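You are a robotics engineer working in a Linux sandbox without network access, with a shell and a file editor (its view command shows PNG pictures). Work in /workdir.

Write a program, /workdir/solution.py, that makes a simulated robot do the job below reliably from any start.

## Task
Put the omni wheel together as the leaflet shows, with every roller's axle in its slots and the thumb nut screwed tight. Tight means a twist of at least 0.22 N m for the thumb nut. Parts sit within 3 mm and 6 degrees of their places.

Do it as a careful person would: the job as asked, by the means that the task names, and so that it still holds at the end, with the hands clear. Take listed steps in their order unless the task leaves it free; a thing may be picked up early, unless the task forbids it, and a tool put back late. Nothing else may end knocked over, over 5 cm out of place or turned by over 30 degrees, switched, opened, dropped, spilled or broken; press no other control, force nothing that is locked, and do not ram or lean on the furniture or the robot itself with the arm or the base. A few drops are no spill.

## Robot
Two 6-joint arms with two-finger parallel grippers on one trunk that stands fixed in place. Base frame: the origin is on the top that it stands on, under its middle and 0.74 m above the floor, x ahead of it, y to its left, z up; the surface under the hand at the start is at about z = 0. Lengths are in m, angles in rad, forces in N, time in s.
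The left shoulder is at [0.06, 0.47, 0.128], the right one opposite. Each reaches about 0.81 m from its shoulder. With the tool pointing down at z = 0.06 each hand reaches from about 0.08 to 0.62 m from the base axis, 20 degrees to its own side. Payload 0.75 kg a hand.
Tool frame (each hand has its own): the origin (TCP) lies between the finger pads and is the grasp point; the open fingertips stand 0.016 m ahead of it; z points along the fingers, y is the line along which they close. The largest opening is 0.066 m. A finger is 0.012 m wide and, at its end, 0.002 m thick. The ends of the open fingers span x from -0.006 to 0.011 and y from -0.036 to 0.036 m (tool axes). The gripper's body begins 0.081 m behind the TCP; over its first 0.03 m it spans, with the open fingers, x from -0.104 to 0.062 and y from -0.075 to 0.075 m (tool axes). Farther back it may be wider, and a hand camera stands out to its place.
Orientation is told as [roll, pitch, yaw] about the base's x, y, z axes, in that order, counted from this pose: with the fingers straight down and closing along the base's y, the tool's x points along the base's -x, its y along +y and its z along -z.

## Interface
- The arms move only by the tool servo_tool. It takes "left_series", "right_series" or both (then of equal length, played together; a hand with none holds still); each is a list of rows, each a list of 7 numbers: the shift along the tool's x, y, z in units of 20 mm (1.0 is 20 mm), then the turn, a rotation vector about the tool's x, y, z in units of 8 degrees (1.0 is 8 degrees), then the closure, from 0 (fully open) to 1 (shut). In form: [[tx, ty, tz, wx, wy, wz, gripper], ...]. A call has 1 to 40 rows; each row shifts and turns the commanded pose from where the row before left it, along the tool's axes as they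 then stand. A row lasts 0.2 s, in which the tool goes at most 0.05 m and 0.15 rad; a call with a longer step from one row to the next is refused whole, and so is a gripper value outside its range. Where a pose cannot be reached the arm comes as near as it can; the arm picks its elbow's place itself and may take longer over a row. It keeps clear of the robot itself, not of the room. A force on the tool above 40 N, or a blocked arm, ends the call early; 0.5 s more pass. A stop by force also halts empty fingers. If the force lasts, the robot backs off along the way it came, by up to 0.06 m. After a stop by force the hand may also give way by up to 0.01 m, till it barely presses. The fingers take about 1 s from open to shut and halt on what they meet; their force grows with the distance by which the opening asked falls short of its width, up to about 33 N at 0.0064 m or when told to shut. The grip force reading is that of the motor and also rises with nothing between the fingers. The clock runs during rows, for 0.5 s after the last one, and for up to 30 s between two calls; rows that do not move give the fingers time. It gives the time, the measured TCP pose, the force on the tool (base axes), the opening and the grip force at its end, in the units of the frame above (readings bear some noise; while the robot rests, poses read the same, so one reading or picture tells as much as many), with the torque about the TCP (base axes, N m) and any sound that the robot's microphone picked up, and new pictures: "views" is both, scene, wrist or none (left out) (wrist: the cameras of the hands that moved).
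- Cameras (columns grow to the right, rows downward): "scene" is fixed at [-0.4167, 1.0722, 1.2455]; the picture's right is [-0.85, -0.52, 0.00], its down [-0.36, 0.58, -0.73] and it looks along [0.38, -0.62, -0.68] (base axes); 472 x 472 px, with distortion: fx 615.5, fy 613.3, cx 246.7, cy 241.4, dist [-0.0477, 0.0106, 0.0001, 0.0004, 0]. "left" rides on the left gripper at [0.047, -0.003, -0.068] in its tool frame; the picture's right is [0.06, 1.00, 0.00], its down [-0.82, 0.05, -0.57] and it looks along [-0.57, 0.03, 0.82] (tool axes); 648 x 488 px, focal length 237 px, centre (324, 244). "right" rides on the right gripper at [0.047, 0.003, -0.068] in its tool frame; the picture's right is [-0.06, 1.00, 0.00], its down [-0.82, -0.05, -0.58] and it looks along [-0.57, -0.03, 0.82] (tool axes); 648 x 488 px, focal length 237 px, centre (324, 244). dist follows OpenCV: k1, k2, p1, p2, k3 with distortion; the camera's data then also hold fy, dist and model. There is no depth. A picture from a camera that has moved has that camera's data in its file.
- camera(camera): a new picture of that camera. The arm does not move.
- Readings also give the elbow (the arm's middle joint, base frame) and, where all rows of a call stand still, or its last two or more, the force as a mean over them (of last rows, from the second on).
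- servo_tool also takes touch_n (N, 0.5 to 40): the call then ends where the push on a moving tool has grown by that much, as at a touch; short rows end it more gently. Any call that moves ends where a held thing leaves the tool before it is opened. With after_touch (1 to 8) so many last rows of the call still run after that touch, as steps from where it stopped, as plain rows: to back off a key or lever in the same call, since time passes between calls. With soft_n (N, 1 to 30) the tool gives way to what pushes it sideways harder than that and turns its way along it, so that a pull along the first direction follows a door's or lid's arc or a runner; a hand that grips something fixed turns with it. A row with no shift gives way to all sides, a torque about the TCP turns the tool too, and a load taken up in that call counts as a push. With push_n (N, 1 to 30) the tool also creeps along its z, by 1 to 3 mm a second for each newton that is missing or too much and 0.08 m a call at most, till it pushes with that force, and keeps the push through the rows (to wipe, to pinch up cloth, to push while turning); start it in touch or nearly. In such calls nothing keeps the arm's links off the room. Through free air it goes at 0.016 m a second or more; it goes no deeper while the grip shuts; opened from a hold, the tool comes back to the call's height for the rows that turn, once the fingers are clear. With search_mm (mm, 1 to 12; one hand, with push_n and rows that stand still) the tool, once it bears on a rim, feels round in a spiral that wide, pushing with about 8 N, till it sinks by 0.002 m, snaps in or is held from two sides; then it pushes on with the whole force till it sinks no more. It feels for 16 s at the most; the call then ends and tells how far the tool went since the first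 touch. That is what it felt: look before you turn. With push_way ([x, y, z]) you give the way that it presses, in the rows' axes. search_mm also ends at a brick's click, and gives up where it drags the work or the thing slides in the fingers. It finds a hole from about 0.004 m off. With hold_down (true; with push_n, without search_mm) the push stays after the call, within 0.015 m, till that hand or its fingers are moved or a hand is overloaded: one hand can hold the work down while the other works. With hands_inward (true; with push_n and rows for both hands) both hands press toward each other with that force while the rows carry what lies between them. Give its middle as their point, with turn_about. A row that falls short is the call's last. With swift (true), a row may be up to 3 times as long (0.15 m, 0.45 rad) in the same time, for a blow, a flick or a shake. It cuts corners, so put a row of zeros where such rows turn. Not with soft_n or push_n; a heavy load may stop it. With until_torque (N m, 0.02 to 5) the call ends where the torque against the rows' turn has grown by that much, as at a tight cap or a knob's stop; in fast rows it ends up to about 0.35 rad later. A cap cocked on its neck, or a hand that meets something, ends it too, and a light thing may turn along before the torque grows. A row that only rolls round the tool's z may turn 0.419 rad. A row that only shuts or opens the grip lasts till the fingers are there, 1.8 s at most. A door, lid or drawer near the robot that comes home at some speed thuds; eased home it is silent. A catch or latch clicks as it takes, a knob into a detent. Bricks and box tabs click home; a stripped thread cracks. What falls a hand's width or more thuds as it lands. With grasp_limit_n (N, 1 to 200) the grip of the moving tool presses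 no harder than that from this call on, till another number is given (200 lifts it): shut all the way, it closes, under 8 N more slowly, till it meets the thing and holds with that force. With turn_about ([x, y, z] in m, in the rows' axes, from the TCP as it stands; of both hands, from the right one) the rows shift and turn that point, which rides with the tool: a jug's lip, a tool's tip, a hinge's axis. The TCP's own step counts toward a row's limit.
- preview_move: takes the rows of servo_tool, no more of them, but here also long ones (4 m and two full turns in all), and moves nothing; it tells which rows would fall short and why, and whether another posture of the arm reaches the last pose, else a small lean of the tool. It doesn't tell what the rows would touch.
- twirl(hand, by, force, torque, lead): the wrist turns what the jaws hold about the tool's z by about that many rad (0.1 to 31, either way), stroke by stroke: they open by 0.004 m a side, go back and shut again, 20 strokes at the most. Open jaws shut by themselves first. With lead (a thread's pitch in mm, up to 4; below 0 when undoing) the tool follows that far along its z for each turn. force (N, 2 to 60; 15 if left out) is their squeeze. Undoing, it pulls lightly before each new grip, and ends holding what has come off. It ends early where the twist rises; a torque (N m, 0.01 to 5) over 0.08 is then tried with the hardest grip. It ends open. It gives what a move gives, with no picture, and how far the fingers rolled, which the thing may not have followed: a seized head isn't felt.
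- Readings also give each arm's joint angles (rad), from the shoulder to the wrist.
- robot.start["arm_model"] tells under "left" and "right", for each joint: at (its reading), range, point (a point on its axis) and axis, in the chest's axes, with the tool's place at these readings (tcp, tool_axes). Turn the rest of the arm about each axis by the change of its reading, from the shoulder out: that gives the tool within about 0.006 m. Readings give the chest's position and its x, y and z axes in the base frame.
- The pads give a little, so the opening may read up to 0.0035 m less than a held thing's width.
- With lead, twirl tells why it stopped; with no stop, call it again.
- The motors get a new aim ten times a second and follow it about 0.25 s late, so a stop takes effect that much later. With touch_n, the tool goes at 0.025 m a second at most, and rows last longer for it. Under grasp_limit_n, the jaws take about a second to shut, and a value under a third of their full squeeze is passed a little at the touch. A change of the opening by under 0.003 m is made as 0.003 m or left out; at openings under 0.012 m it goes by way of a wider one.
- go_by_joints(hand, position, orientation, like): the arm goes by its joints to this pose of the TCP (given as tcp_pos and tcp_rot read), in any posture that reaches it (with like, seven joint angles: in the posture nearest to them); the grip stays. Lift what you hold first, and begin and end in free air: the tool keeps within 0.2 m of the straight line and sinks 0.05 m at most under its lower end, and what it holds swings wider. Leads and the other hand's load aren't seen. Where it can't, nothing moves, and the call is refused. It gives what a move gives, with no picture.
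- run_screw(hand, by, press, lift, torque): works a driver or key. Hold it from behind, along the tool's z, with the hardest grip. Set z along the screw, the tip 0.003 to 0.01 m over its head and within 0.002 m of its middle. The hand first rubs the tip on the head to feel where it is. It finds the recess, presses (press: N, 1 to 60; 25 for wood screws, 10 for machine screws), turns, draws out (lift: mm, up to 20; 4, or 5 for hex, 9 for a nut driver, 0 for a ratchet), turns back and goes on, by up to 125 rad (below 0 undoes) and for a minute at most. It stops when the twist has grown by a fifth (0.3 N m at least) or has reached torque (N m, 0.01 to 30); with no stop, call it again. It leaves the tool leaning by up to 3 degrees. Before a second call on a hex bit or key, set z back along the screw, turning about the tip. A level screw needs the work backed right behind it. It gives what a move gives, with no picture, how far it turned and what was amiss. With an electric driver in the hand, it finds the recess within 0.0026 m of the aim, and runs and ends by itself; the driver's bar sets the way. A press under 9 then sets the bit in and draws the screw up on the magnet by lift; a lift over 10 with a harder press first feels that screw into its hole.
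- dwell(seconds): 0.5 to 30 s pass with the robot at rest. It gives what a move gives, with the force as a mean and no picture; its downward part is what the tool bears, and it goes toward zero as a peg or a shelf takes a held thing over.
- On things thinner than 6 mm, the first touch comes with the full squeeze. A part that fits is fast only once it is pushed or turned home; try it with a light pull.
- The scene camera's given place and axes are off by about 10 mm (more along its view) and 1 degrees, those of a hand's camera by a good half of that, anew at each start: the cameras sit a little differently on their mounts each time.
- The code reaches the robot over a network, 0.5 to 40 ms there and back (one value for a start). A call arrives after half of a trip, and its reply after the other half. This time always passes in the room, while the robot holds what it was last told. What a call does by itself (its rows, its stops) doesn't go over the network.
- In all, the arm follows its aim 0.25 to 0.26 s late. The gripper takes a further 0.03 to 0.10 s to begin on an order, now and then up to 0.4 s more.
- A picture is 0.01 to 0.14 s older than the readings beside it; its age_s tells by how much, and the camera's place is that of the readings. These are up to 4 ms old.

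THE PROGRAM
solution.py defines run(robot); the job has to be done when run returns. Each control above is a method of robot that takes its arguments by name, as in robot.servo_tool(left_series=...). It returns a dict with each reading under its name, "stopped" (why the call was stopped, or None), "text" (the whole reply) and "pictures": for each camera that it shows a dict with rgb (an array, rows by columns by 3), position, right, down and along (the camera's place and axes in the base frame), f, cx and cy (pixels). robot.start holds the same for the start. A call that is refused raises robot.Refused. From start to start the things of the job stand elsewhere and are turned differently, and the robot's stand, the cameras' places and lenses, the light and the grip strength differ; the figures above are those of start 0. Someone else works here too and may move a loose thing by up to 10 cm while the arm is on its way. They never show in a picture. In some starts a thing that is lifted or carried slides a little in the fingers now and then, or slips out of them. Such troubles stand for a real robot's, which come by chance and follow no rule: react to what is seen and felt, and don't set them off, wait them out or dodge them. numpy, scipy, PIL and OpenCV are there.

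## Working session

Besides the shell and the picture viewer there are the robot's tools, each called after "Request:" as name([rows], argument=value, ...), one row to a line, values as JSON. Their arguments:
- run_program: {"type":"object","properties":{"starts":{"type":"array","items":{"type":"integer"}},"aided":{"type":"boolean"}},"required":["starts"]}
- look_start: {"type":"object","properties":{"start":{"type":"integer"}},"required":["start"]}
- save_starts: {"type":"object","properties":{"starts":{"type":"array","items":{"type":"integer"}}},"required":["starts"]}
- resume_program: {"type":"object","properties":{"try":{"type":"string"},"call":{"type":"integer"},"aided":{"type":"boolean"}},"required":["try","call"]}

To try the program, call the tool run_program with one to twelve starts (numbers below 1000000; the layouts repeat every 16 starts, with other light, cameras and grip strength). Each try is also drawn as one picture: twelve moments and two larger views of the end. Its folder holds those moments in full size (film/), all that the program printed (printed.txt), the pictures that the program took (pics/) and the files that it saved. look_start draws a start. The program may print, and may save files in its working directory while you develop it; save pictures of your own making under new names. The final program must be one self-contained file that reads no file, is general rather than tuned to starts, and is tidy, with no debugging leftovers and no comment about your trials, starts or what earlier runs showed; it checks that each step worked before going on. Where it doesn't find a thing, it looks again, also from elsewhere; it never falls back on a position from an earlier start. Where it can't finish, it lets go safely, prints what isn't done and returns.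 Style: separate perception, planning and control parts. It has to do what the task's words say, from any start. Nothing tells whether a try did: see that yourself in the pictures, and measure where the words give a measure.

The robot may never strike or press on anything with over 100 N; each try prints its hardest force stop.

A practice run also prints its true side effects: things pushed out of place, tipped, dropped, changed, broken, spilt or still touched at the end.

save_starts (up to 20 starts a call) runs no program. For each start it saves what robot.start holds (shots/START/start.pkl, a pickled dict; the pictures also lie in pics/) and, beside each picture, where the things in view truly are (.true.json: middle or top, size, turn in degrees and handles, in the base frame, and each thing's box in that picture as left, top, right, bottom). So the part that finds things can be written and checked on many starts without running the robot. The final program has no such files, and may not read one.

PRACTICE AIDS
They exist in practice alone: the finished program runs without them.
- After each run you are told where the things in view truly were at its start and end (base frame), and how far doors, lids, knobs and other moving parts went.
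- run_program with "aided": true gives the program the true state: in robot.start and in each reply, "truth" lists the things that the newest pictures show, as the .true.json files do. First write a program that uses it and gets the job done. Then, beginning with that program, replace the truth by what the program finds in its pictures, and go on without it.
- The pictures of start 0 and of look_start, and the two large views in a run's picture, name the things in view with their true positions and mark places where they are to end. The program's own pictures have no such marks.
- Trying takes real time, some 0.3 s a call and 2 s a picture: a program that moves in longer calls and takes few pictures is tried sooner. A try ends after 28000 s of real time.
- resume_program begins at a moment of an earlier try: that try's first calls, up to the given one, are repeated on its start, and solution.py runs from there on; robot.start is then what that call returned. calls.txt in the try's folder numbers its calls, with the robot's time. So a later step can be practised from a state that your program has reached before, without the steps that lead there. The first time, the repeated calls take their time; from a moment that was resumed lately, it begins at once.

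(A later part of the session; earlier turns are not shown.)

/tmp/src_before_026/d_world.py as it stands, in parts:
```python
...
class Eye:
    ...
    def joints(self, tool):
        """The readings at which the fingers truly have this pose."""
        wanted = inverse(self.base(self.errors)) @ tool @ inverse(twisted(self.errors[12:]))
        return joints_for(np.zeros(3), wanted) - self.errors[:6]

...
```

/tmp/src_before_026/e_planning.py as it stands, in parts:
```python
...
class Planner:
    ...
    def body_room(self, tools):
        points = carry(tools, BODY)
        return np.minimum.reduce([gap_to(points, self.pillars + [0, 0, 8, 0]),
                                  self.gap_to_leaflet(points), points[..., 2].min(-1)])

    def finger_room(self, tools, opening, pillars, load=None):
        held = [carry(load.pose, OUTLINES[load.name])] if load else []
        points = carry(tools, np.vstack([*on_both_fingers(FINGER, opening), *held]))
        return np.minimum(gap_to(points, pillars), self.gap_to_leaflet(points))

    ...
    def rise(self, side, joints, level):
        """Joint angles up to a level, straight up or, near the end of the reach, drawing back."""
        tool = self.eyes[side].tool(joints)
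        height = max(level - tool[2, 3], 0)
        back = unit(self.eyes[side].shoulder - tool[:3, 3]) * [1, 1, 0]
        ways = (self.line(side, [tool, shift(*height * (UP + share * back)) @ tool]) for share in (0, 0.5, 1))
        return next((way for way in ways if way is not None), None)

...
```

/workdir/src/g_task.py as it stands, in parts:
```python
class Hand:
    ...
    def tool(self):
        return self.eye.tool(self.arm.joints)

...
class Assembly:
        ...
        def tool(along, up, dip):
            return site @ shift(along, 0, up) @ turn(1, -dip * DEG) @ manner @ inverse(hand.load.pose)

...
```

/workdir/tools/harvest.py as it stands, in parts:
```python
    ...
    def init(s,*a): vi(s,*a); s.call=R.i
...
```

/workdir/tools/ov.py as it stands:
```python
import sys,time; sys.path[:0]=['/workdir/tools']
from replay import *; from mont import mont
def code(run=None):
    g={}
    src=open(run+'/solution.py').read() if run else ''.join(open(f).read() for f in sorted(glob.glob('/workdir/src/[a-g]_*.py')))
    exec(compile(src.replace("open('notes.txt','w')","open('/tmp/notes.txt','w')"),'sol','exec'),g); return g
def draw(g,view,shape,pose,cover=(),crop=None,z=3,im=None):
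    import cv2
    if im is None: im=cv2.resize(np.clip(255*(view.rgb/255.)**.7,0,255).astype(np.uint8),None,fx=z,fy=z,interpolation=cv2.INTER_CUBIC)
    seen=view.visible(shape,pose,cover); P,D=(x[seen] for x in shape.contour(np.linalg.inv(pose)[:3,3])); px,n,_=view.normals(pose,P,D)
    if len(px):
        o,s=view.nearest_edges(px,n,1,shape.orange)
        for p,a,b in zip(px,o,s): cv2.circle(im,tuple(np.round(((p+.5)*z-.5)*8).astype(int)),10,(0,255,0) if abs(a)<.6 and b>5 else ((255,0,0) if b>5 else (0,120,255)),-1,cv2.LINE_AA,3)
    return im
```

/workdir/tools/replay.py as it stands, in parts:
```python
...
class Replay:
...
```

Request:
run_program(starts=[3,5,7,8,9,11,13,15], aided=true)

```text
start 3: the program ran to its end; ended at 1253 s after 575 calls; force stops 0; side effects: none; picture: runs/026_start3/film.png
truly, at the start (base frame, m): wheel hub middle [0.271, 0.03, 0.042], turned 69.0 degrees; blue hub plate middle [0.337, 0.447, 0.021], turned 51.0 degrees; black hub plate middle [0.141, -0.314, 0.012], turned -110.0 degrees; roller middle [0.149, 0.243, 0.021], turned 0.0 degrees; roller middle [0.207, 0.243, 0.021], turned 0.0 degrees; roller middle [0.265, 0.243, 0.021], turned 0.0 degrees; roller middle [0.324, 0.242, 0.021], turned 180.0 degrees; roller middle [0.382, 0.242, 0.021], turned 180.0 degrees; roller middle [0.123, -0.156, 0.021], turned 10.0 degrees; roller middle [0.18, -0.146, 0.021], turned 10.0 degrees; roller middle [0.237, -0.136, 0.021], turned 10.0 degrees; roller middle [0.295, -0.125, 0.021], turned -170.0 degrees; roller middle [0.352, -0.115, 0.021], turned -170.0 degrees; thumb nut middle [0.294, -0.347, 0.007], turned -62.0 degrees; roller holder middle [0.238, -0.135, 0.011], turned -80.0 degrees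; wheel leaflet middle [0.564, -0.045, 0.133], turned -90.0 degrees
truly, at the end (base frame, m): wheel hub middle [0.27, 0.031, 0.042], turned 67.0 degrees; blue hub plate middle [0.27, 0.032, 0.039], turned -6.0 degrees; black hub plate middle [0.141, -0.314, 0.012], turned -110.0 degrees; roller middle [0.292, 0.08, 0.015], turned -114.0 degrees; roller middle [0.315, 0.058, 0.045], turned 31.0 degrees; roller middle [0.232, 0.067, 0.015], turned -41.0 degrees; roller middle [0.259, 0.083, 0.045], turned -78.0 degrees; roller middle [0.322, 0.027, 0.015], turned 175.0 degrees; roller middle [0.281, -0.019, 0.015], turned -77.0 degrees; roller middle [0.225, 0.006, 0.015], turned 30.0 degrees; roller middle [0.309, -0.002, 0.045], turned 138.0 degrees; roller middle [0.219, 0.038, 0.045], turned -6.0 degrees; roller middle [0.249, -0.015, 0.045], turned 66.0 degrees; thumb nut middle [0.294, -0.347, 0.007], turned -62.0 degrees; roller holder middle [0.261, 0.244, 0.011], turned -91.0 degrees; roller holder middle [0.237, -0.136, 0.011], turned -80.0 degrees
36, 0.17, 0.09]
right_gripper_width: 0.064
right_finger_force: 0.1
right_joint angles: [1.047, -0.415, 0.0, 2.632, 0.028, 0.937, 1.695]
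right_elbow: [0.0268, -0.5279, 0.4272]
right hand out of reach, approached as far as the arm can: row 6 (row 6: the arm would meet the robot's body; short by 0.005 m and 0.0 rad)
right joints allow a turn about the tool's z of: [1.222, -4.712]
chest position: [0.0001, -0.0001, 0.128]
chest axes: [[1.0, 0.0, 0.0], [0.0, 1.0, 0.0], [0.0, 0.0, 1.0]]
Setback: the right arm was stopped: time_s: 1191.0
left_tcp_pos: [0.2811, 0.4425, 0.278]
left_tcp_rot: [0.004, 0.112, 0.093]
left_ft_force: [-0.7, -0.3, -0.7]
left_ft_torque: [0.03, -0.08, 0.01]
left_gripper_width: 0.066
left_finger_force: 0.0
left_joint angles: [0.106, -0.365, 0.0, 1.778, 0.021, 1.84, 0.202]
left_elbow: [0.0088, 0.4752, 0.4299]
right_tcp_pos: [0.1414, -0.3198, 0.0466]
right_tcp_rot: [-0.017, 0.019, -0.667]
right_ft_force: [0.0, -0.8, 7.7]
right_ft_torque: [-0.31, 0.24, 0.01]
right_gripper_width: 0.064
right_finger_force: 0.0
right_joint angles: [1.049, -0.414, 0.0, 2.63, 0.026, 0.939, 1.698]
right_elbow: [0.0269, -0.5269, 0.4269]
right hand out of reach, approached as far as the arm can: row 6 (row 6: the arm would meet the robot's body; short by 0.004 m and 0.0 rad)
right joints allow a turn about the tool's z of: [1.222, -3.665]
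chest position: [0.0001, -0.0001, 0.128]
chest axes: [[1.0, 0.0, 0.0], [0.0, 1.0, 0.0], [0.0, 0.0, 1.0]]
Setback: the right arm was stopped: time_s: 1245.4
left_tcp_pos: [0.282, 0.4436, 0.2784]
left_tcp_rot: [0.004, 0.112, 0.091]
left_ft_force: [-0.8, 0.0, -1.4]
left_ft_torque: [0.09, -0.12, 0.04]
left_gripper_width: 0.066
left_finger_force: 0.1
left_joint angles: [0.101, -0.361, 0.0, 1.775, 0.019, 1.84, 0.197]
left_elbow: [0.0099, 0.4749, 0.4301]
right_tcp_pos: [0.1414, -0.3206, 0.039]
right_tcp_rot: [-0.019, 0.012, -0.979]
right_ft_force: [0.1, 0.5, 7.4]
right_ft_torque: [-0.36, 0.15, 0.06]
right_gripper_width: 0.064
right_finger_force: 0.1
right_joint angles: [1.049, -0.394, 0.0, 2.648, 0.024, 0.901, 2.011]
right_elbow: [0.0301, -0.522, 0.428]
right hand out of reach, approached as far as the arm can: row 7 (row 7: the arm would meet the robot's body; short by 0.003 m and 0.0 rad)
right joints allow a turn about the tool's z of: [1.047, 0.0]
chest position: [0.0001, -0.0001, 0.128]
chest axes: [[1.0, 0.0, 0.0], [0.0, 1.0, 0.0], [0.0, 0.0, 1.0]]
Not done: mount the black plate, put on the nut, tighten the nut.
575 1253s END real 1658

start 5: the program ran to its end; ended at 1119 s after 580 calls; force stops 0; side effects: none; picture: runs/026_start5/film.png
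truly, at the start (base frame, m): wheel hub middle [0.324, 0.035, 0.042], turned 171.0 degrees; blue hub plate middle [0.234, 0.404, 0.021], turned 28.0 degrees; black hub plate middle [0.37, -0.349, 0.012], turned -61.0 degrees; roller middle [0.211, 0.187, 0.021], turned 9.0 degrees; roller middle [0.268, 0.196, 0.021], turned 9.0 degrees; roller middle [0.326, 0.205, 0.021], turned 9.0 degrees; roller middle [0.384, 0.214, 0.021], turned -171.0 degrees; roller middle [0.441, 0.224, 0.021], turned -171.0 degrees; roller middle [0.226, -0.117, 0.021], turned -1.0 degrees; roller middle [0.284, -0.118, 0.021], turned -1.0 degrees; roller middle [0.342, -0.119, 0.021], turned -1.0 degrees; roller middle [0.4, -0.12, 0.021], turned 179.0 degrees; roller middle [0.458, -0.121, 0.021], turned 179.0 degrees; thumb nut middle [0.071, -0.094, 0.007], turned -46.0 degrees; roller holder middle [0.342, -0.119, 0.011], turned -91.0 degrees; roller holder middle [0.326, 0.205, 0.011], turned -81.0 degrees
truly, at the end (base frame, m): wheel hub middle [0.333, 0.028, 0.042], turned 156.0 degrees; blue hub plate middle [0.332, 0.029, 0.039], turned -61.0 degrees; black hub plate middle [0.332, 0.028, 0.06], turned 119.0 degrees; roller middle [0.337, 0.08, 0.015], turned -96.0 degrees; roller middle [0.284, 0.05, 0.015], turned -24.0 degrees; roller middle [0.367, 0.067, 0.045], turned -132.0 degrees; roller middle [0.306, 0.073, 0.045], turned 119.0 degrees; roller middle [0.297, -0.01, 0.015], turned 48.0 degrees; roller middle [0.326, -0.023, 0.045], turned 83.0 degrees; roller middle [0.379, 0.007, 0.045], turned -25.0 degrees; roller middle [0.357, -0.017, 0.015], turned 120.0 degrees; roller middle [0.281, 0.018, 0.045], turned -169.0 degrees; thumb nut middle [0.331, 0.029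, 0.079], turned -124.0 degrees; roller holder middle [0.326, 0.205, 0.011], turned -81.0 degrees; roller holder middle [0.341, -0.119, 0.011], turned -91.0 degrees
Setback: the nut is not where it was
The wheel is assembled and its nut is tight.
580 1119s END real 1868

start 7: the program ran to its end; ended at 1139 s after 500 calls; force stops 0; side effects: none; picture: runs/026_start7/film.png
truly, at the start (base frame, m): wheel hub middle [0.195, 0.051, 0.042], turned 33.0 degrees; blue hub plate middle [0.25, 0.407, 0.021], turned 6.0 degrees; black hub plate middle [0.129, -0.304, 0.012], turned 68.0 degrees; roller middle [0.072, 0.232, 0.021], turned -6.0 degrees; roller middle [0.129, 0.227, 0.021], turned -6.0 degrees; roller middle [0.187, 0.221, 0.021], turned -6.0 degrees; roller middle [0.246, 0.215, 0.021], turned 174.0 degrees; roller middle [0.303, 0.209, 0.021], turned 174.0 degrees; roller middle [0.17, -0.119, 0.021], turned 8.0 degrees; roller middle [0.228, -0.111, 0.021], turned 8.0 degrees; roller middle [0.285, -0.104, 0.021], turned 8.0 degrees; roller middle [0.344, -0.096, 0.021], turned -172.0 degrees; roller middle [0.401, -0.088, 0.021], turned -172.0 degrees; thumb nut middle [0.487, -0.19, 0.007], turned -25.0 degrees; roller holder middle [0.286, -0.104, 0.011], turned -82.0 degrees; wheel leaflet middle [0.552, 0.074, 0.133], turned -91.0 degrees
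truly, at the end (base frame, m): wheel hub middle [0.195, 0.051, 0.042], turned 33.0 degrees; blue hub plate middle [0.25, 0.407, 0.021], turned 6.0 degrees; black hub plate middle [0.129, -0.304, 0.012], turned 68.0 degrees; roller middle [0.183, 0.102, 0.015], turned -75.0 degrees; roller middle [0.129, 0.227, 0.021], turned -6.0 degrees; roller middle [0.187, 0.221, 0.021], turned -6.0 degrees; roller middle [0.246, 0.215, 0.021], turned 174.0 degrees; roller middle [0.24, 0.08, 0.015], turned -147.0 degrees; roller middle [0.177, 0.003, 0.015], turned 69.0 degrees; roller middle [0.227, -0.112, 0.021], turned 8.0 degrees; roller middle [0.314, -0.208, 0.014], turned 75.0 degrees; roller middle [0.401, -0.088, 0.021], turned -172.0 degrees; thumb nut middle [0.487, -0.19, 0.007], turned -25.0 degrees; roller holder middle [0.188, 0.221, 0.011], turned -96.0 degrees; roller holder middle [0.285, -0.104, 0.011], turned -82.0 degrees
Setback: the right arm has no way there
Setback: the right arm has no way there
Setback: the right arm has no way there
Setback: the right arm has no way there
Setback: the right arm has no way there
Setback: the right arm has no way there
Setback: the right arm has no way there
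Setback: the right arm has no way there
Setback: the right arm has no way there
Setback: the right arm has no way there
Setback: the right arm has no way there
Setback: the right arm has no way there
Setback: the right arm has no way there
Not done: seat 6 roller(s), mount the blue plate, mount the black plate, put on the nut, tighten the nut.
500 1139s END real 1587

start 8: the program ran to its end; ended at 1719 s after 754 calls; force stops 7, the hardest at 40 N; side effects: none; picture: runs/026_start8/film.png
truly, at the start (base frame, m): wheel hub middle [0.343, -0.015, 0.042], turned -164.0 degrees; blue hub plate middle [0.245, 0.417, 0.021], turned -131.0 degrees; black hub plate middle [0.285, -0.371, 0.012], turned 134.0 degrees; roller middle [0.234, 0.251, 0.021], turned -29.0 degrees; roller middle [0.285, 0.223, 0.021], turned -29.0 degrees; roller middle [0.336, 0.195, 0.021], turned -29.0 degrees; roller middle [0.387, 0.166, 0.021], turned 151.0 degrees; roller middle [0.438, 0.138, 0.021], turned 151.0 degrees; roller middle [0.204, -0.189, 0.021], turned 10.0 degrees; roller middle [0.261, -0.178, 0.021], turned 10.0 degrees; roller middle [0.318, -0.168, 0.021], turned 10.0 degrees; roller middle [0.376, -0.158, 0.021], turned -170.0 degrees; roller middle [0.433, -0.147, 0.021], turned -170.0 degrees; thumb nut middle [0.102, -0.147, 0.007], turned -65.0 degrees; roller holder middle [0.318, -0.168, 0.011], turned -80.0 degrees; roller holder middle [0.336, 0.195, 0.011], turned -119.0 degrees
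truly, at the end (base frame, m): wheel hub middle [0.343, -0.016, 0.042], turned -166.0 degrees; blue hub plate middle [0.342, -0.016, 0.039], turned -95.0 degrees; black hub plate middle [0.411, -0.282, 0.012], turned -73.0 degrees; roller middle [0.314, 0.028, 0.015], turned -58.0 degrees; roller middle [0.393, -0.005, 0.045], turned -167.0 degrees; roller middle [0.347, 0.035, 0.045], turned -95.0 degrees; roller middle [0.294, 0.004, 0.045], turned 157.0 degrees; roller middle [0.291, -0.029, 0.015], turned 14.0 degrees; roller middle [0.369, -0.061, 0.045], turned -59.0 degrees; roller middle [0.308, -0.055, 0.045], turned 49.0 degrees; roller middle [0.337, -0.068, 0.015], turned 85.0 degrees; roller middle [0.39, -0.036, 0.015], turned 158.0 degrees; thumb nut middle [0.102, -0.147, 0.007], turned -65.0 degrees; roller holder middle [0.332, 0.197, 0.011], turned -119.0 degrees; roller holder middle [0.319, -0.17, 0.011], turned -80.0 degrees
Setback: the wheel is not where it was
Setback: a roller is not in its pocket
Setback: the left arm was stopped: stopped in row 8 (left hand): the force on the tool passed its limit at 40 N (the readings are from after the stop); the commanded pose is now the measured one
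Setback: the left arm was stopped: stopped in row 11 (left hand): the force on the tool passed its limit at 40 N (the readings are from after the stop); the commanded pose is now the measured one
Setback: the wheel is not where it was
Setback: the left arm was stopped: stopped in row 7 (left hand): the force on the tool passed its limit at 40 N (the readings are from after the stop); the commanded pose is now the measured one
Setback: the left arm was stopped: stopped in row 6 (left hand): the force on the tool passed its limit at 40 N (the readings are from after the stop); the commanded pose is now the measured one
Setback: the left arm was stopped: stopped in row 8 (left hand): the force on the tool passed its limit at 40 N (the readings are from after the stop); the commanded pose is now the measured one
Setback: the left arm was stopped: stopped in row 5 (left hand): the force on the tool passed its limit at 40 N (the readings are from after the stop); the commanded pose is now the measured one
Setback: the left arm was stopped: stopped in row 7 (left hand): the force on the tool passed its limit at 40 N (the readings are from after the stop); the commanded pose is now the measured one
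Setback: the black plate does not go down
Setback: the black plate does not go down
Setback: the black plate does not go down
Not done: mount the black plate, put on the nut, tighten the nut.
754 1719s END real 2382

start 9: the program ran to its end; ended at 1304 s after 613 calls; force stops 0; side effects: none; picture: runs/026_start9/film.png
truly, at the start (base frame, m): wheel hub middle [0.181, 0.131, 0.042], turned 67.0 degrees; blue hub plate middle [0.331, 0.461, 0.021], turned 114.0 degrees; black hub plate middle [0.185, -0.24, 0.012], turned 32.0 degrees; roller middle [0.2, 0.27, 0.021], turned 0.0 degrees; roller middle [0.258, 0.27, 0.021], turned 0.0 degrees; roller middle [0.316, 0.271, 0.021], turned 0.0 degrees; roller middle [0.375, 0.271, 0.021], turned -180.0 degrees; roller middle [0.433, 0.272, 0.021], turned -180.0 degrees; roller middle [0.229, -0.037, 0.021], turned -11.0 degrees; roller middle [0.286, -0.048, 0.021], turned -11.0 degrees; roller middle [0.343, -0.058, 0.021], turned -11.0 degrees; roller middle [0.401, -0.069, 0.021], turned 169.0 degrees; roller middle [0.458, -0.08, 0.021], turned 169.0 degrees; thumb nut middle [0.366, 0.077, 0.007], turned 84.0 degrees; roller holder middle [0.344, -0.058, 0.011], turned -101.0 degrees; roller holder middle [0.317, 0.271, 0.011], turned -90.0 degrees
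truly, at the end (base frame, m): wheel hub middle [0.182, 0.132, 0.042], turned 64.0 degrees; blue hub plate middle [0.182, 0.133, 0.039], turned 63.0 degrees; black hub plate middle [0.321, -0.242, 0.012], turned 0.0 degrees; roller middle [0.229, 0.156, 0.045], turned 27.0 degrees; roller middle [0.137, 0.11, 0.015], turned 28.0 degrees; roller middle [0.206, 0.18, 0.015], turned -117.0 degrees; roller middle [0.234, 0.125, 0.015], turned 171.0 degrees; roller middle [0.131, 0.141, 0.045], turned -9.0 degrees; roller middle [0.175, 0.184, 0.045], turned -81.0 degrees; roller middle [0.191, 0.082, 0.015], turned 100.0 degrees; roller middle [0.159, 0.086, 0.045], turned -117.0 degrees; roller middle [0.219, 0.096, 0.045], turned 135.0 degrees; thumb nut middle [0.366, 0.077, 0.007], turned 84.0 degrees; roller holder middle [0.316, 0.271, 0.011], turned -90.0 degrees
Setback: the right arm has no way there
Setback: the right arm has no way there
Setback: the right arm has no way there
Setback: the right arm has no way there
Setback: the right arm has no way there
Setback: the right arm has no way there
Setback: the right arm has no way there
Setback: the right arm has no way there
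Setback: the right arm has no way there
Setback: the right arm has no way there
Setback: the right arm has no way there
Setback: the right arm has no way there
Setback: the right arm has no way there
Not done: mount the black plate, put on the nut, tighten the nut.
613 1304s END real 1877

start 11: the program ran to its end; ended at 1011 s after 504 calls; force stops 0; side effects: none; picture: runs/026_start11/film.png
truly, at the start (base frame, m): wheel hub middle [0.16, 0.025, 0.042], turned -74.0 degrees; blue hub plate middle [0.399, 0.337, 0.021], turned 133.0 degrees; black hub plate middle [0.25, -0.303, 0.012], turned -167.0 degrees; roller middle [0.198, 0.161, 0.021], turned 1.0 degrees; roller middle [0.256, 0.162, 0.021], turned 1.0 degrees; roller middle [0.314, 0.163, 0.021], turned 1.0 degrees; roller middle [0.372, 0.163, 0.021], turned -179.0 degrees; roller middle [0.43, 0.164, 0.021], turned -179.0 degrees; roller middle [0.223, -0.125, 0.021], turned -10.0 degrees; roller middle [0.28, -0.135, 0.021], turned -10.0 degrees; roller middle [0.337, -0.145, 0.021], turned -10.0 degrees; roller middle [0.395, -0.156, 0.021], turned 170.0 degrees; roller middle [0.452, -0.166, 0.021], turned 170.0 degrees; thumb nut middle [0.125, -0.134, 0.007], turned -148.0 degrees; roller holder middle [0.314, 0.163, 0.011], turned -89.0 degrees; roller holder middle [0.337, -0.145, 0.011], turned -100.0 degrees
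truly, at the end (base frame, m): wheel hub middle [0.268, 0.008, 0.042], turned -72.0 degrees; blue hub plate middle [0.268, 0.007, 0.039], turned 72.0 degrees; black hub plate middle [0.27, 0.007, 0.06], turned -180.0 degrees; roller middle [0.31, 0.037, 0.045], turned 36.0 degrees; roller middle [0.226, 0.037, 0.015], turned -36.0 degrees; roller middle [0.252, 0.056, 0.045], turned 108.0 degrees; roller middle [0.252, -0.042, 0.045], turned 72.0 degrees; roller middle [0.217, 0.007, 0.045], turned 0.0 degrees; roller middle [0.226, -0.023, 0.015], turned 36.0 degrees; roller middle [0.284, -0.043, 0.015], turned 108.0 degrees; roller middle [0.311, -0.023, 0.045], turned 144.0 degrees; thumb nut middle [0.268, 0.007, 0.079], turned -41.0 degrees; roller holder middle [0.313, 0.163, 0.011], turned -89.0 degrees; roller holder middle [0.335, -0.146, 0.011], turned -100.0 degrees
Setback: the roller is not properly in the hand
The wheel is assembled and its nut is tight.
504 1011s END real 1714

start 13: the program ran to its end; ended at 1330 s after 595 calls; force stops 0; side effects: none; picture: runs/026_start13/film.png
truly, at the start (base frame, m): wheel hub middle [0.367, -0.017, 0.042], turned -91.0 degrees; blue hub plate middle [0.17, 0.268, 0.021], turned -45.0 degrees; black hub plate middle [0.208, -0.332, 0.012], turned 110.0 degrees; roller middle [0.139, 0.128, 0.021], turned -4.0 degrees; roller middle [0.197, 0.124, 0.021], turned -4.0 degrees; roller middle [0.255, 0.12, 0.021], turned -4.0 degrees; roller middle [0.314, 0.116, 0.021], turned 176.0 degrees; roller middle [0.372, 0.112, 0.021], turned 176.0 degrees; roller middle [0.213, -0.183, 0.021], turned -5.0 degrees; roller middle [0.271, -0.188, 0.021], turned -5.0 degrees; roller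 middle [0.329, -0.193, 0.021], turned 175.0 degrees; roller middle [0.387, -0.198, 0.021], turned 175.0 degrees; thumb nut middle [0.391, -0.334, 0.007], turned -5.0 degrees; roller holder middle [0.271, -0.188, 0.011], turned -95.0 degrees; roller holder middle [0.255, 0.12, 0.011], turned -94.0 degrees; wheel leaflet middle [0.608, 0.021, 0.133], turned -88.0 degrees
truly, at the end (base frame, m): wheel hub middle [0.368, -0.017, 0.042], turned -93.0 degrees; blue hub plate middle [0.367, -0.018, 0.039], turned -166.0 degrees; black hub plate middle [0.208, -0.332, 0.012], turned 110.0 degrees; roller middle [0.371, 0.033, 0.045], turned 86.0 degrees; roller middle [0.319, 0.001, 0.045], turned -21.0 degrees; roller middle [0.167, 0.21, 0.014], turned 51.0 degrees; roller middle [0.364, -0.07, 0.015], turned 87.0 degrees; roller middle [0.317, -0.031, 0.015], turned 14.0 degrees; roller middle [0.394, -0.062, 0.045], turned -58.0 degrees; roller middle [0.334, -0.058, 0.045], turned 50.0 degrees; thumb nut middle [0.391, -0.334, 0.007], turned -5.0 degrees; roller holder middle [0.27, -0.188, 0.011], turned -95.0 degrees; roller holder middle [0.254, 0.121, 0.011], turned -94.0 degrees
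Setback: the left arm has no way there
Setback: a roller is not in its pocket
Setback: the left arm has no way there
Setback: the left arm has no way there
Setback: the left arm has no way there
Setback: the left arm has no way there
Setback: the left arm has no way there
Setback: the left arm has no way there
Setback: the left arm has no way there
Setback: the left arm has no way there
Setback: the left arm has no way there
Setback: the left arm has no way there
Setback: the left arm has no way there
Not done: seat 1 roller(s), mount the black plate, put on the nut, tighten the nut.
595 1330s END real 1838

start 15: the program ran to its end; ended at 1138 s after 579 calls; force stops 0; side effects: none; picture: runs/026_start15/film.png
truly, at the start (base frame, m): wheel hub middle [0.34, -0.027, 0.042], turned -104.0 degrees; blue hub plate middle [0.252, 0.342, 0.021], turned 9.0 degrees; black hub plate middle [0.15, -0.295, 0.012], turned 87.0 degrees; roller middle [0.146, 0.146, 0.021], turned -5.0 degrees; roller middle [0.204, 0.141, 0.021], turned -5.0 degrees; roller middle [0.261, 0.136, 0.021], turned -5.0 degrees; roller middle [0.32, 0.131, 0.021], turned 175.0 degrees; roller middle [0.378, 0.126, 0.021], turned 175.0 degrees; roller middle [0.204, -0.161, 0.021], turned 1.0 degrees; roller middle [0.262, -0.16, 0.021], turned 1.0 degrees; roller middle [0.32, -0.159, 0.021], turned 1.0 degrees; roller middle [0.379, -0.158, 0.021], turned -179.0 degrees; roller middle [0.437, -0.157, 0.021], turned -179.0 degrees; thumb nut middle [0.201, -0.042, 0.007], turned 20.0 degrees; roller holder middle [0.262, 0.136, 0.011], turned -95.0 degrees; roller holder middle [0.32, -0.159, 0.011], turned -89.0 degrees
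truly, at the end (base frame, m): wheel hub middle [0.34, -0.028, 0.042], turned -113.0 degrees; blue hub plate middle [0.339, -0.029, 0.039], turned -114.0 degrees; black hub plate middle [0.339, -0.03, 0.06], turned 66.0 degrees; roller middle [0.287, -0.024, 0.015], turned -6.0 degrees; roller middle [0.361, 0.018, 0.045], turned -114.0 degrees; roller middle [0.301, 0.006, 0.045], turned 138.0 degrees; roller middle [0.319, -0.076, 0.015], turned 67.0 degrees; roller middle [0.35, -0.08, 0.045], turned 102.0 degrees; roller middle [0.391, -0.035, 0.045], turned -6.0 degrees; roller middle [0.294, -0.055, 0.045], turned 30.0 degrees; thumb nut middle [0.339, -0.029, 0.079], turned 87.0 degrees; roller holder middle [0.322, -0.159, 0.011], turned -89.0 degrees; roller holder middle [0.262, 0.137, 0.011], turned -95.0 degrees
Setback: the blue is not where it was
Setback: the fingers do not get down to the roller
Setback: a roller is not in its pocket
The wheel is assembled and its nut is tight.
579 1138s END real 1720
```

```bash
cd /workdir; for s in 7 9 13; do echo "=== $s"; n=$(grep -n "no way" runs/026_start$s/notes.txt | head -1 | cut -d: -f1); sed -n "$((n-8)),$((n+3))p" runs/026_start$s/notes.txt | cut -c1-170; grep -E "next|stand|survey|SETB|pick" runs/026_start$s/notes.txt | tail -12 | cut -c1-150; done; cat tools/at.py; cat tools/replay.py; cat tools/trk.py
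```

```text
=== 7
127 251s D0 [-0.2  2.   3.2]
129 253s D [ 0.   0.  -0.8]
133 259s star hub 0.92/241
133 259s roller  0.98/80
133 259s seated [-0.1 -2.1  0. ]deg [-0.3  0.1 -1.1]
133 259s next roller right 1.76 True
135 267s roller  0.97/98
136 270s pick roller [ 0.1 -0.  -0.2]deg [-0.8 -0.6  0.7]
138 275s SETBACK the right arm has no way there
156 320s star hub 0.95/249
156 320s star hub 0.93/328
156 320s star hub 0.89/33
397 911s survey [] set()
397 911s SETBACK the right arm has no way there
414 956s survey [] set()
424 979s next roller right 1.51 True
432 990s pick roller [-1.4  0.1  1.2]deg [-1.3  0.4 -0.5]
434 994s SETBACK the right arm has no way there
452 1035s survey [] set()
452 1035s SETBACK the right arm has no way there
469 1080s survey [] set()
479 1103s next roller right 1.51 True
487 1114s pick roller [-2.5  0.4  1.7]deg [-0.6  1.6  0.7]
489 1118s SETBACK the right arm has no way there
=== 9
292 577s D0 [-0.9  0.2 -0.2]
292 577s D [-0.9  0.2 -0.2]
296 583s star blue 0.90/245
296 583s roller  1.00/71
296 583s seated [-0.1  0.9  0.7]deg [ 0.2  0.2 -0.7]
296 583s next black right 1.26 True
298 589s star black 0.86/292
300 593s pick black [ 0.1  0.4 -0. ]deg [ 0.3 -0.5  0.9]
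302 597s SETBACK the right arm has no way there
320 640s star blue 0.97/36
320 640s star blue 0.92/239
320 640s star blue 0.00/0
523 1097s survey [] set()
523 1097s SETBACK the right arm has no way there
540 1139s survey [] set()
547 1156s next black right 1.24 True
553 1165s pick black [-0.1 -0.1  0. ]deg [ 0.3 -0.4  0.5]
555 1170s SETBACK the right arm has no way there
573 1211s survey [] set()
573 1211s SETBACK the right arm has no way there
590 1254s survey [] set()
597 1272s next black right 1.24 True
602 1280s pick black [-0.2  0.1 -0.1]deg [ 0.4 -0.2  0. ]
604 1285s SETBACK the right arm has no way there
=== 13
200 416s D0 [-1.1 -0.3 -0.3]
200 416s D [-1.1 -0.3 -0.3]
204 422s star blue 0.90/294
204 422s roller  0.96/68
204 422s seated [-0.  -0.9  0.8]deg [-0.4  0.2 -0.4]
204 422s next roller left 0.87 True
206 426s roller  0.87/73
207 430s pick roller [ 0.2 -0.1 -0.2]deg [ 0.7  0.7 -0.4]
209 434s SETBACK the left arm has no way there
227 478s star blue 0.78/396
227 478s star blue 0.80/245
227 478s star blue 1.00/47
499 1098s survey [] set()
499 1098s SETBACK the left arm has no way there
516 1140s survey [] set()
523 1162s next roller left 0.90 True
531 1173s pick roller [-0.4 -1.  -0.6]deg [ 0.1  1.5 -1.9]
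533 1178s SETBACK the left arm has no way there
552 1225s survey [] set()
552 1225s SETBACK the left arm has no way there
569 1268s survey [] set()
576 1291s next roller left 0.90 True
584 1302s pick roller [-0.7 -1.2 -0.5]deg [ 1.   1.4 -2. ]
586 1306s SETBACK the left arm has no way there
# replays a run with its own code and hands back (job, views, fits) at chosen calls
from ov import *
class Stop(BaseException): pass
def at(run,calls):
    run='/workdir/runs/'+run; g=code(run); R=Replay(run); fits={}; job=[]
    g['snap']=lambda job:None; g['Recorder'].save=lambda s:None
    fit=g['View'].fit; init=g['Assembly'].__init__; look=g['Hand'].look
    def f(s,shape,start,spread,cover=(),*a,**k):
        r=fit(s,shape,start,spread,cover,*a,**k)
        if R.i in calls: fits.setdefault(R.i,[]).append(dict(view=s,shape=shape,start=start,cover=cover,fit=r,pose=s.pose,name=[n for n,x in g['SHAPES'].items() if x is shape]))
        return r
    def i2(s,r): job.append(s); init(s,r)
    send=g['Arm'].send
    def s2(s,*a,**k):
        if R.i>=max(calls): raise Stop
        return send(s,*a,**k)
    g['View'].fit=f; g['Assembly'].__init__=i2; g['Arm'].send=s2; g['Assembly'].withdraw=lambda s:None
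    try: g['run'](R)
    except Stop: pass
    return g,job[0],fits
import pickle, numpy as np, glob
from PIL import Image
def picfile(run,i,L,k):
    n=sum(k in l[2]['pictures'] for l in L[:i]); return sorted(glob.glob(f'{run}/pics/*_{k}.png'),key=lambda f:int(f.split('/')[-1].split('_')[0]))[n]
def full(run, i, L):
    r = dict(L[i][2]); r['pictures'] = {k: dict(v, rgb=np.array(Image.open(picfile(run,i,L,k)).convert('RGB'))) for k, v in r['pictures'].items()}; return r
class Replay:
    class Refused(Exception): pass
    def __init__(s, run):
        s.run=run; s.L = pickle.load(open(run+'/log.pkl','rb')); s.i = 0; s.start = full(run,0,s.L)
    def __getattr__(s, name):
        def call(**kw):
            s.i += 1; assert s.L[s.i][0]==name, (s.i,name,s.L[s.i][0]); return full(s.run,s.i,s.L)
        return call
import pickle,sys,numpy as np
run,name,lo,hi=sys.argv[1],sys.argv[2],int(sys.argv[3]),int(sys.argv[4])
L=pickle.load(open(f'/workdir/runs/{run}/log.pkl','rb')); last=None
for i in range(lo,min(hi+1,len(L))):
    r=L[i][2]; cur=[(t['centre'],t['yaw'],t['tilt']) for t in r.get('truth',[]) if any(n in t['name'] for n in name.split(','))]
    if len(sys.argv)>5:
        s=sys.argv[5]; print(i,r['time_s'],list(L[i][1].values())[:2],r[s+'_tcp_pos'],r[s+'_gripper_width'],r[s+'_ft_force'],cur if cur!=last else '',(r.get('stopped') or '')[:70])
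    elif cur!=last: print(i,r['time_s'],cur)
    last=cur
```

View /workdir/runs/026_start8/film.png

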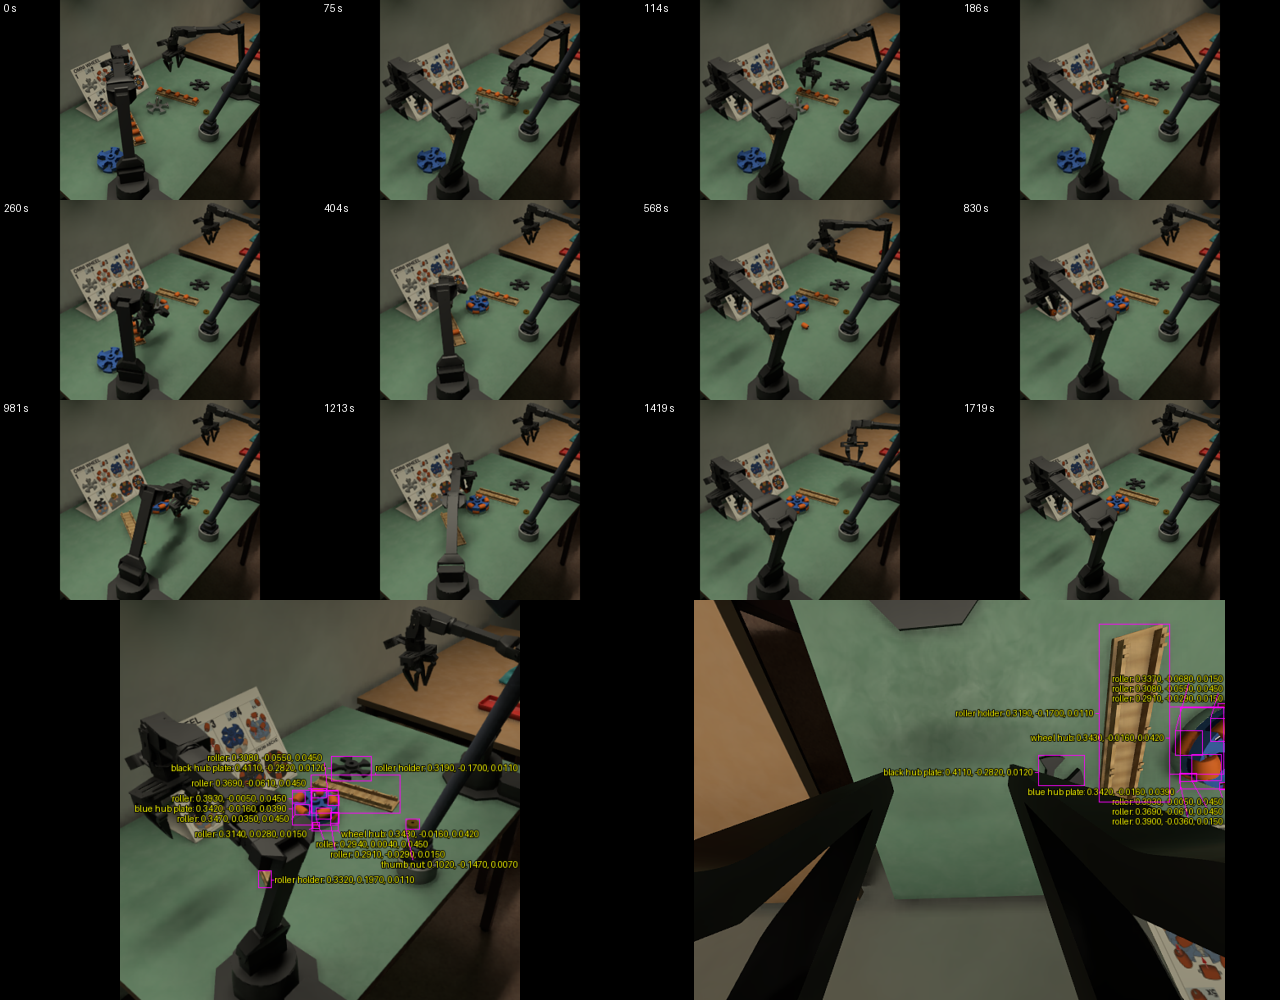

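```bash
cd /workdir/tools; cat ov.py | head -30; cat > o.py <<'EOF'
from at import *
import sys
def noway(run,upto):
    run='/workdir/runs/'+run; g=code(run); R=Replay(run); job=[]
    g['snap']=lambda job:None; g['Recorder'].save=lambda s:None
    route=g['Planner'].route; init=g['Assembly'].__init__
    def i2(s,r): job.append(s); init(s,r)
    def r2(s,*a):
        p=route(s,*a)
        if p is None: job.append((s,a)); raise Stop
        return p
    g['Planner'].route=r2; g['Assembly'].__init__=i2; g['Assembly'].withdraw=lambda s:None
    try: g['run'](R)
    except Stop: pass
    return g,job
g,(job,(P,(side,joints,goal,opening,load)))=noway(sys.argv[1],0)
eye=P.eyes[side]
print('from',eye.tool(joints)[:3,3],np.round(joints,2).tolist(),'to',goal[:3,3],np.round(eye.joints(goal),2).tolist(),'slack',g['joint_slack'](eye.joints(goal)))
print('leaflet',P.world.leaflet[:3,3],g['heading'](P.world.leaflet[:,0])*57.3)
T=np.array([eye.tool(joints),goal])
print('room',P.body_room(T),P.finger_room(T,opening,P.pillars,load))
for level in (0,100,140,190,250):
    up,down=P.rise(side,joints,level),P.rise(side,eye.joints(goal),level)
    print(level,up is None,down is None)
    if up is None or down is None: continue
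    for detour in (0,-70,70,-150):
        middle = eye.joints(g['shift'](detour, 0, 0.2 * abs(detour)) @ eye.tool((up[-1] + down[-1]) / 2))
        path = np.vstack([up[:-1], np.linspace(up[-1], middle, 14)[:-1],np.linspace(middle, down[-1], 14), down[-2::-1]])
        tools=eye.tool(path)
        print('   ',detour,round(float(g['joint_slack'](middle)),2),P.body_room(tools).min().round(),P.finger_room(tools,opening,P.pillars,load).min().round())
EOF
for s in 7 9 13; do python3 o.py 026_start$s 2>&1 | tail -32; done
```

```text
import sys,time; sys.path[:0]=['/workdir/tools']
from replay import *; from mont import mont
def code(run=None):
    g={}
    src=open(run+'/solution.py').read() if run else ''.join(open(f).read() for f in sorted(glob.glob('/workdir/src/[a-g]_*.py')))
    exec(compile(src.replace("open('notes.txt','w')","open('/tmp/notes.txt','w')"),'sol','exec'),g); return g
def draw(g,view,shape,pose,cover=(),crop=None,z=3,im=None):
    import cv2
    if im is None: im=cv2.resize(np.clip(255*(view.rgb/255.)**.7,0,255).astype(np.uint8),None,fx=z,fy=z,interpolation=cv2.INTER_CUBIC)
    seen=view.visible(shape,pose,cover); P,D=(x[seen] for x in shape.contour(np.linalg.inv(pose)[:3,3])); px,n,_=view.normals(pose,P,D)
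    if len(px):
        o,s=view.nearest_edges(px,n,1,shape.orange)
        for p,a,b in zip(px,o,s): cv2.circle(im,tuple(np.round(((p+.5)*z-.5)*8).astype(int)),10,(0,255,0) if abs(a)<.6 and b>5 else ((255,0,0) if b>5 else (0,120,255)),-1,cv2.LINE_AA,3)
    return im
numpy/linalg/_linalg.py:2431: RuntimeWarning: invalid value encountered in det
  r = _umath_linalg.det(a, signature=signature)
138 275s END real 18
from [342.3 -87.8  65.6] [1.06, 0.52, 1.41, -0.35, 1.31, -0.55] to [142.7  62.6  47.8] [1.5, nan, nan, nan, nan, nan] slack -1.0
leaflet [458.7  71.    0. ] 0.9600707149370399
room [69.2 38.2] [17.8 -4.7]
Traceback (most recent call last):
  File "/workdir/tools/o.py", line 23, in <module>
    up,down=P.rise(side,joints,level),P.rise(side,eye.joints(goal),level)
                                      ~~~~~~^^^^^^^^^^^^^^^^^^^^^^^^^^^^^
  File "sol", line 1331, in rise
  File "sol", line 1331, in <genexpr>
  File "sol", line 1330, in <genexpr>
  File "sol", line 1318, in line
  File "scipy/spatial/transform/_rotation.pyx", line 1159, in scipy.spatial.transform._rotation.Rotation.from_matrix
numpy.linalg.LinAlgError: SVD did not converge
302 597s END real 26
from [ 186.  -240.7   67.7] [0.92, 0.04, 2.14, 0.18, 1.24, 0.57] to [ 37.   53.9 124.8] [1.56, 0.4, 1.41, 0.16, 1.0, 2.58] slack 0.2653716364370382
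leaflet [509.9  74.6   0. ] 0.9600707149370399
room [ 94.2 -26.8] [ 98.5 -24.2]
0 False False
    0 0.77 -34.0 -24.0
    -70 0.76 -27.0 -32.0
    70 0.88 -39.0 -24.0
    -150 0.77 -38.0 -31.0
100 False False
    0 0.83 -33.0 -24.0
    -70 0.82 -27.0 -31.0
    70 0.83 -38.0 -24.0
    -150 0.82 -38.0 -31.0
140 False False
    0 0.85 -33.0 -24.0
    -70 0.86 -27.0 -31.0
    70 0.75 -38.0 -24.0
    -150 0.84 -39.0 -31.0
190 False False
    0 0.7 -33.0 -24.0
    -70 0.7 -27.0 -31.0
    70 0.59 -38.0 -24.0
    -150 0.69 -39.0 -31.0
250 False False
    0 0.49 -33.0 -24.0
    -70 0.5 -27.0 -31.0
    70 0.37 -38.0 -24.0
    -150 0.48 -38.0 -31.0
numpy/linalg/_linalg.py:2431: RuntimeWarning: invalid value encountered in det
  r = _umath_linalg.det(a, signature=signature)
209 434s END real 25
from [314.6 118.5  64.3] [-0.77, 0.35, 1.67, -0.43, 1.15, 0.93] to [421.1  -4.4  79.7] [-0.81, nan, nan, nan, nan, nan] slack -1.0
leaflet [512.6  10.6   0. ] 2.9762192163048233
room [68.7 49.6] [18.3 -5.2]
Traceback (most recent call last):
  File "/workdir/tools/o.py", line 23, in <module>
    up,down=P.rise(side,joints,level),P.rise(side,eye.joints(goal),level)
                                      ~~~~~~^^^^^^^^^^^^^^^^^^^^^^^^^^^^^
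  File "sol", line 1331, in rise
  File "sol", line 1331, in <genexpr>
  File "sol", line 1330, in <genexpr>
  File "sol", line 1318, in line
  File "scipy/spatial/transform/_rotation.pyx", line 1159, in scipy.spatial.transform._rotation.Rotation.from_matrix
numpy.linalg.LinAlgError: SVD did not converge
```

```bash
cd /workdir; grep -vE " (star|roller|nut|load|started nut) " runs/026_start8/notes.txt | awk '$1>=195' | cut -c1-140 | head -150
```

```text
197 397s seated [-0.   0.7  0.9]deg [-0.2  0.2 -0.4]
210 426s A0 [-0.3 -0.5 10.9]
211 427s A [ 0.8  0.5 13.3]
212 430s B0 [-1.2  0.5 11.5]
216 433s B [-2.  -0.5 11.6]
217 437s D0 [-0.9  0.1  0.3]
217 437s D [-0.9  0.1  0.3]
221 442s seated [-0.  -0.3 -0.1]deg [-0.4 -0.1 -0.9]
228 460s moved blue
228 460s rejected blue
228 460s SETBACK the wheel is not where it was
245 501s survey [] {0, 2}
254 528s seated None
273 573s survey [] {2}
275 586s seated [-0.  -0.7 -0.1]deg [-1.  -0.1 -0.7]
290 618s A0 [ 1.6 -1.1 11.3]
298 626s A [ 0.9 -1.6 11.4]
299 628s B0 [ 0.1 -0.9  9.7]
302 631s B [-1.7  0.6 12.7]
303 634s D0 [ 0.2  0.1 -0.7]
303 634s D [ 0.2  0.1 -0.7]
307 640s seated [-0.   0.2  0.8]deg [ 0.   0.3 -0.2]
322 673s A0 [-0.8 -2.1 10.1]
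330 680s A [ 0.2 -1.3 12.5]
331 682s B0 [-2.3 -2.6 10.1]
334 685s B [-1.9 -0.3 12.3]
335 688s D0 [-1.2 -0.6 -0.4]
335 688s D [-1.2 -0.6 -0.4]
339 694s seated [ 0.  -0.3  0.2]deg [-0.2  0.1 -0.5]
354 728s SETBACK the left arm was stopped: stopped in row 8 (left hand): the force on the tool passed its limit at 40 N (the readings are fr
372 772s survey [] set()
376 788s SETBACK the left arm was stopped: stopped in row 11 (left hand): the force on the tool passed its limit at 40 N (the readings are f
394 831s survey [] set()
408 868s moved blue
408 868s rejected blue
408 868s SETBACK the wheel is not where it was
426 911s survey [] set()
430 927s SETBACK the left arm was stopped: stopped in row 7 (left hand): the force on the tool passed its limit at 40 N (the readings are fr
448 969s survey [] set()
466 1012s SETBACK the left arm was stopped: stopped in row 6 (left hand): the force on the tool passed its limit at 40 N (the readings are f
484 1054s survey [] set()
488 1070s SETBACK the left arm was stopped: stopped in row 8 (left hand): the force on the tool passed its limit at 40 N (the readings are f
506 1112s survey [] set()
522 1153s SETBACK the left arm was stopped: stopped in row 5 (left hand): the force on the tool passed its limit at 40 N (the readings are f
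540 1196s survey [] set()
544 1210s SETBACK the left arm was stopped: stopped in row 7 (left hand): the force on the tool passed its limit at 40 N (the readings are f
562 1253s survey [] set()
582 1300s A0 [0.2 0.1 9.2]
589 1306s A [ 0.1  0.  12.3]
590 1308s B0 [-1.8  0.9  9.3]
594 1312s B [-2.4 -0.6 10.6]
595 1315s D0 [-1.4 -0.  -0.1]
595 1315s D [-1.4 -0.  -0.1]
599 1321s seated [-0.  -0.9 -0.1]deg [-0.9  0.1 -0.5]
599 1321s next black right 0.45 True
603 1337s pick black [-0.  -0.1 -0.1]deg [0.6 0.5 0.1]
610 1354s plate0 40.30 [0.1 0.1 0. ]deg [-1.1  0.6 41.4]
613 1357s plate 40.30 [ 0.1 -0.1  0. ]deg [-0.4 -0.1 44.9]
614 1361s plate0 19.00 [ 0.2 -0.4  0. ]deg [-0.3 -0.2 16.2]
614 1361s plate 19.00 [ 0.2 -0.4  0. ]deg [-0.3 -0.2 16.2]
615 1364s plate down [-0.2  0.4  0.3]deg [-2.  -1.3  8.1]
615 1364s plate end [-0.2  0.4  0.3]deg [-2.  -1.3  8.1]
616 1369s SETBACK the black plate does not go down
633 1407s survey ['nut'] set()
650 1453s survey ['nut'] set()
655 1474s plate0 40.30 [-0.   0.1 -0.3]deg [ 1.8  0.9 41.1]
660 1479s plate 40.30 [-0.3  0.1  0. ]deg [ 1.2  0.6 59.2]
661 1484s plate0 19.00 [-0.6  0.5  0. ]deg [ 1.8  0.6 14. ]
666 1489s plate 19.00 [-0.7  0.8  0. ]deg [-0.5 -0.8 34.9]
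667 1494s plate down [ 0.6 -0.5  0.2]deg [ 2.4  2.  10. ]
667 1494s plate end [ 0.6 -0.5  0.2]deg [ 2.4  2.  10. ]
668 1498s SETBACK the black plate does not go down
685 1538s survey ['nut'] {0, 1, 2, 3, 4}
702 1585s survey ['nut'] {0, 1, 2, 3, 4}
712 1614s seated [-0.  -0.2 -0.2]deg [-0.8  0.1 -0.5]
714 1621s seated [0.  0.7 0.1]deg [-0.8  0.4 -0.8]
717 1633s seated [-0.1 -0.3 -0.1]deg [-0.9 -0.1 -0.6]
719 1641s seated [-0.   0.7  0.2]deg [ 0.4  0.4 -0.6]
721 1648s seated [-0.  -1.3 -0.4]deg [-0.2  0.1 -0.7]
721 1648s next black right 0.37 True
727 1662s pick black [ 0.6 -0.7  0.2]deg [ 0.1 -0.1  0.5]
734 1679s plate0 40.30 [ 0.1  0.  -0.1]deg [-3.1  1.6 41.1]
738 1682s plate 40.30 [ 0.5 -2.   0.2]deg [ 1.8  0.7 44.3]
739 1686s plate0 19.00 [ 0.2 -0.8 -0.1]deg [-2.   1.7 13.4]
744 1691s plate 19.00 [ 0.4 -1.7  0.3]deg [ 0.9  1.1 24.2]
745 1695s plate down [-0.1  0.5  0.2]deg [-2.8  0.3 11.2]
745 1695s plate end [-0.1  0.5  0.2]deg [-2.8  0.3 11.2]
746 1699s SETBACK the black plate does not go down
754 1719s END real 2382
```

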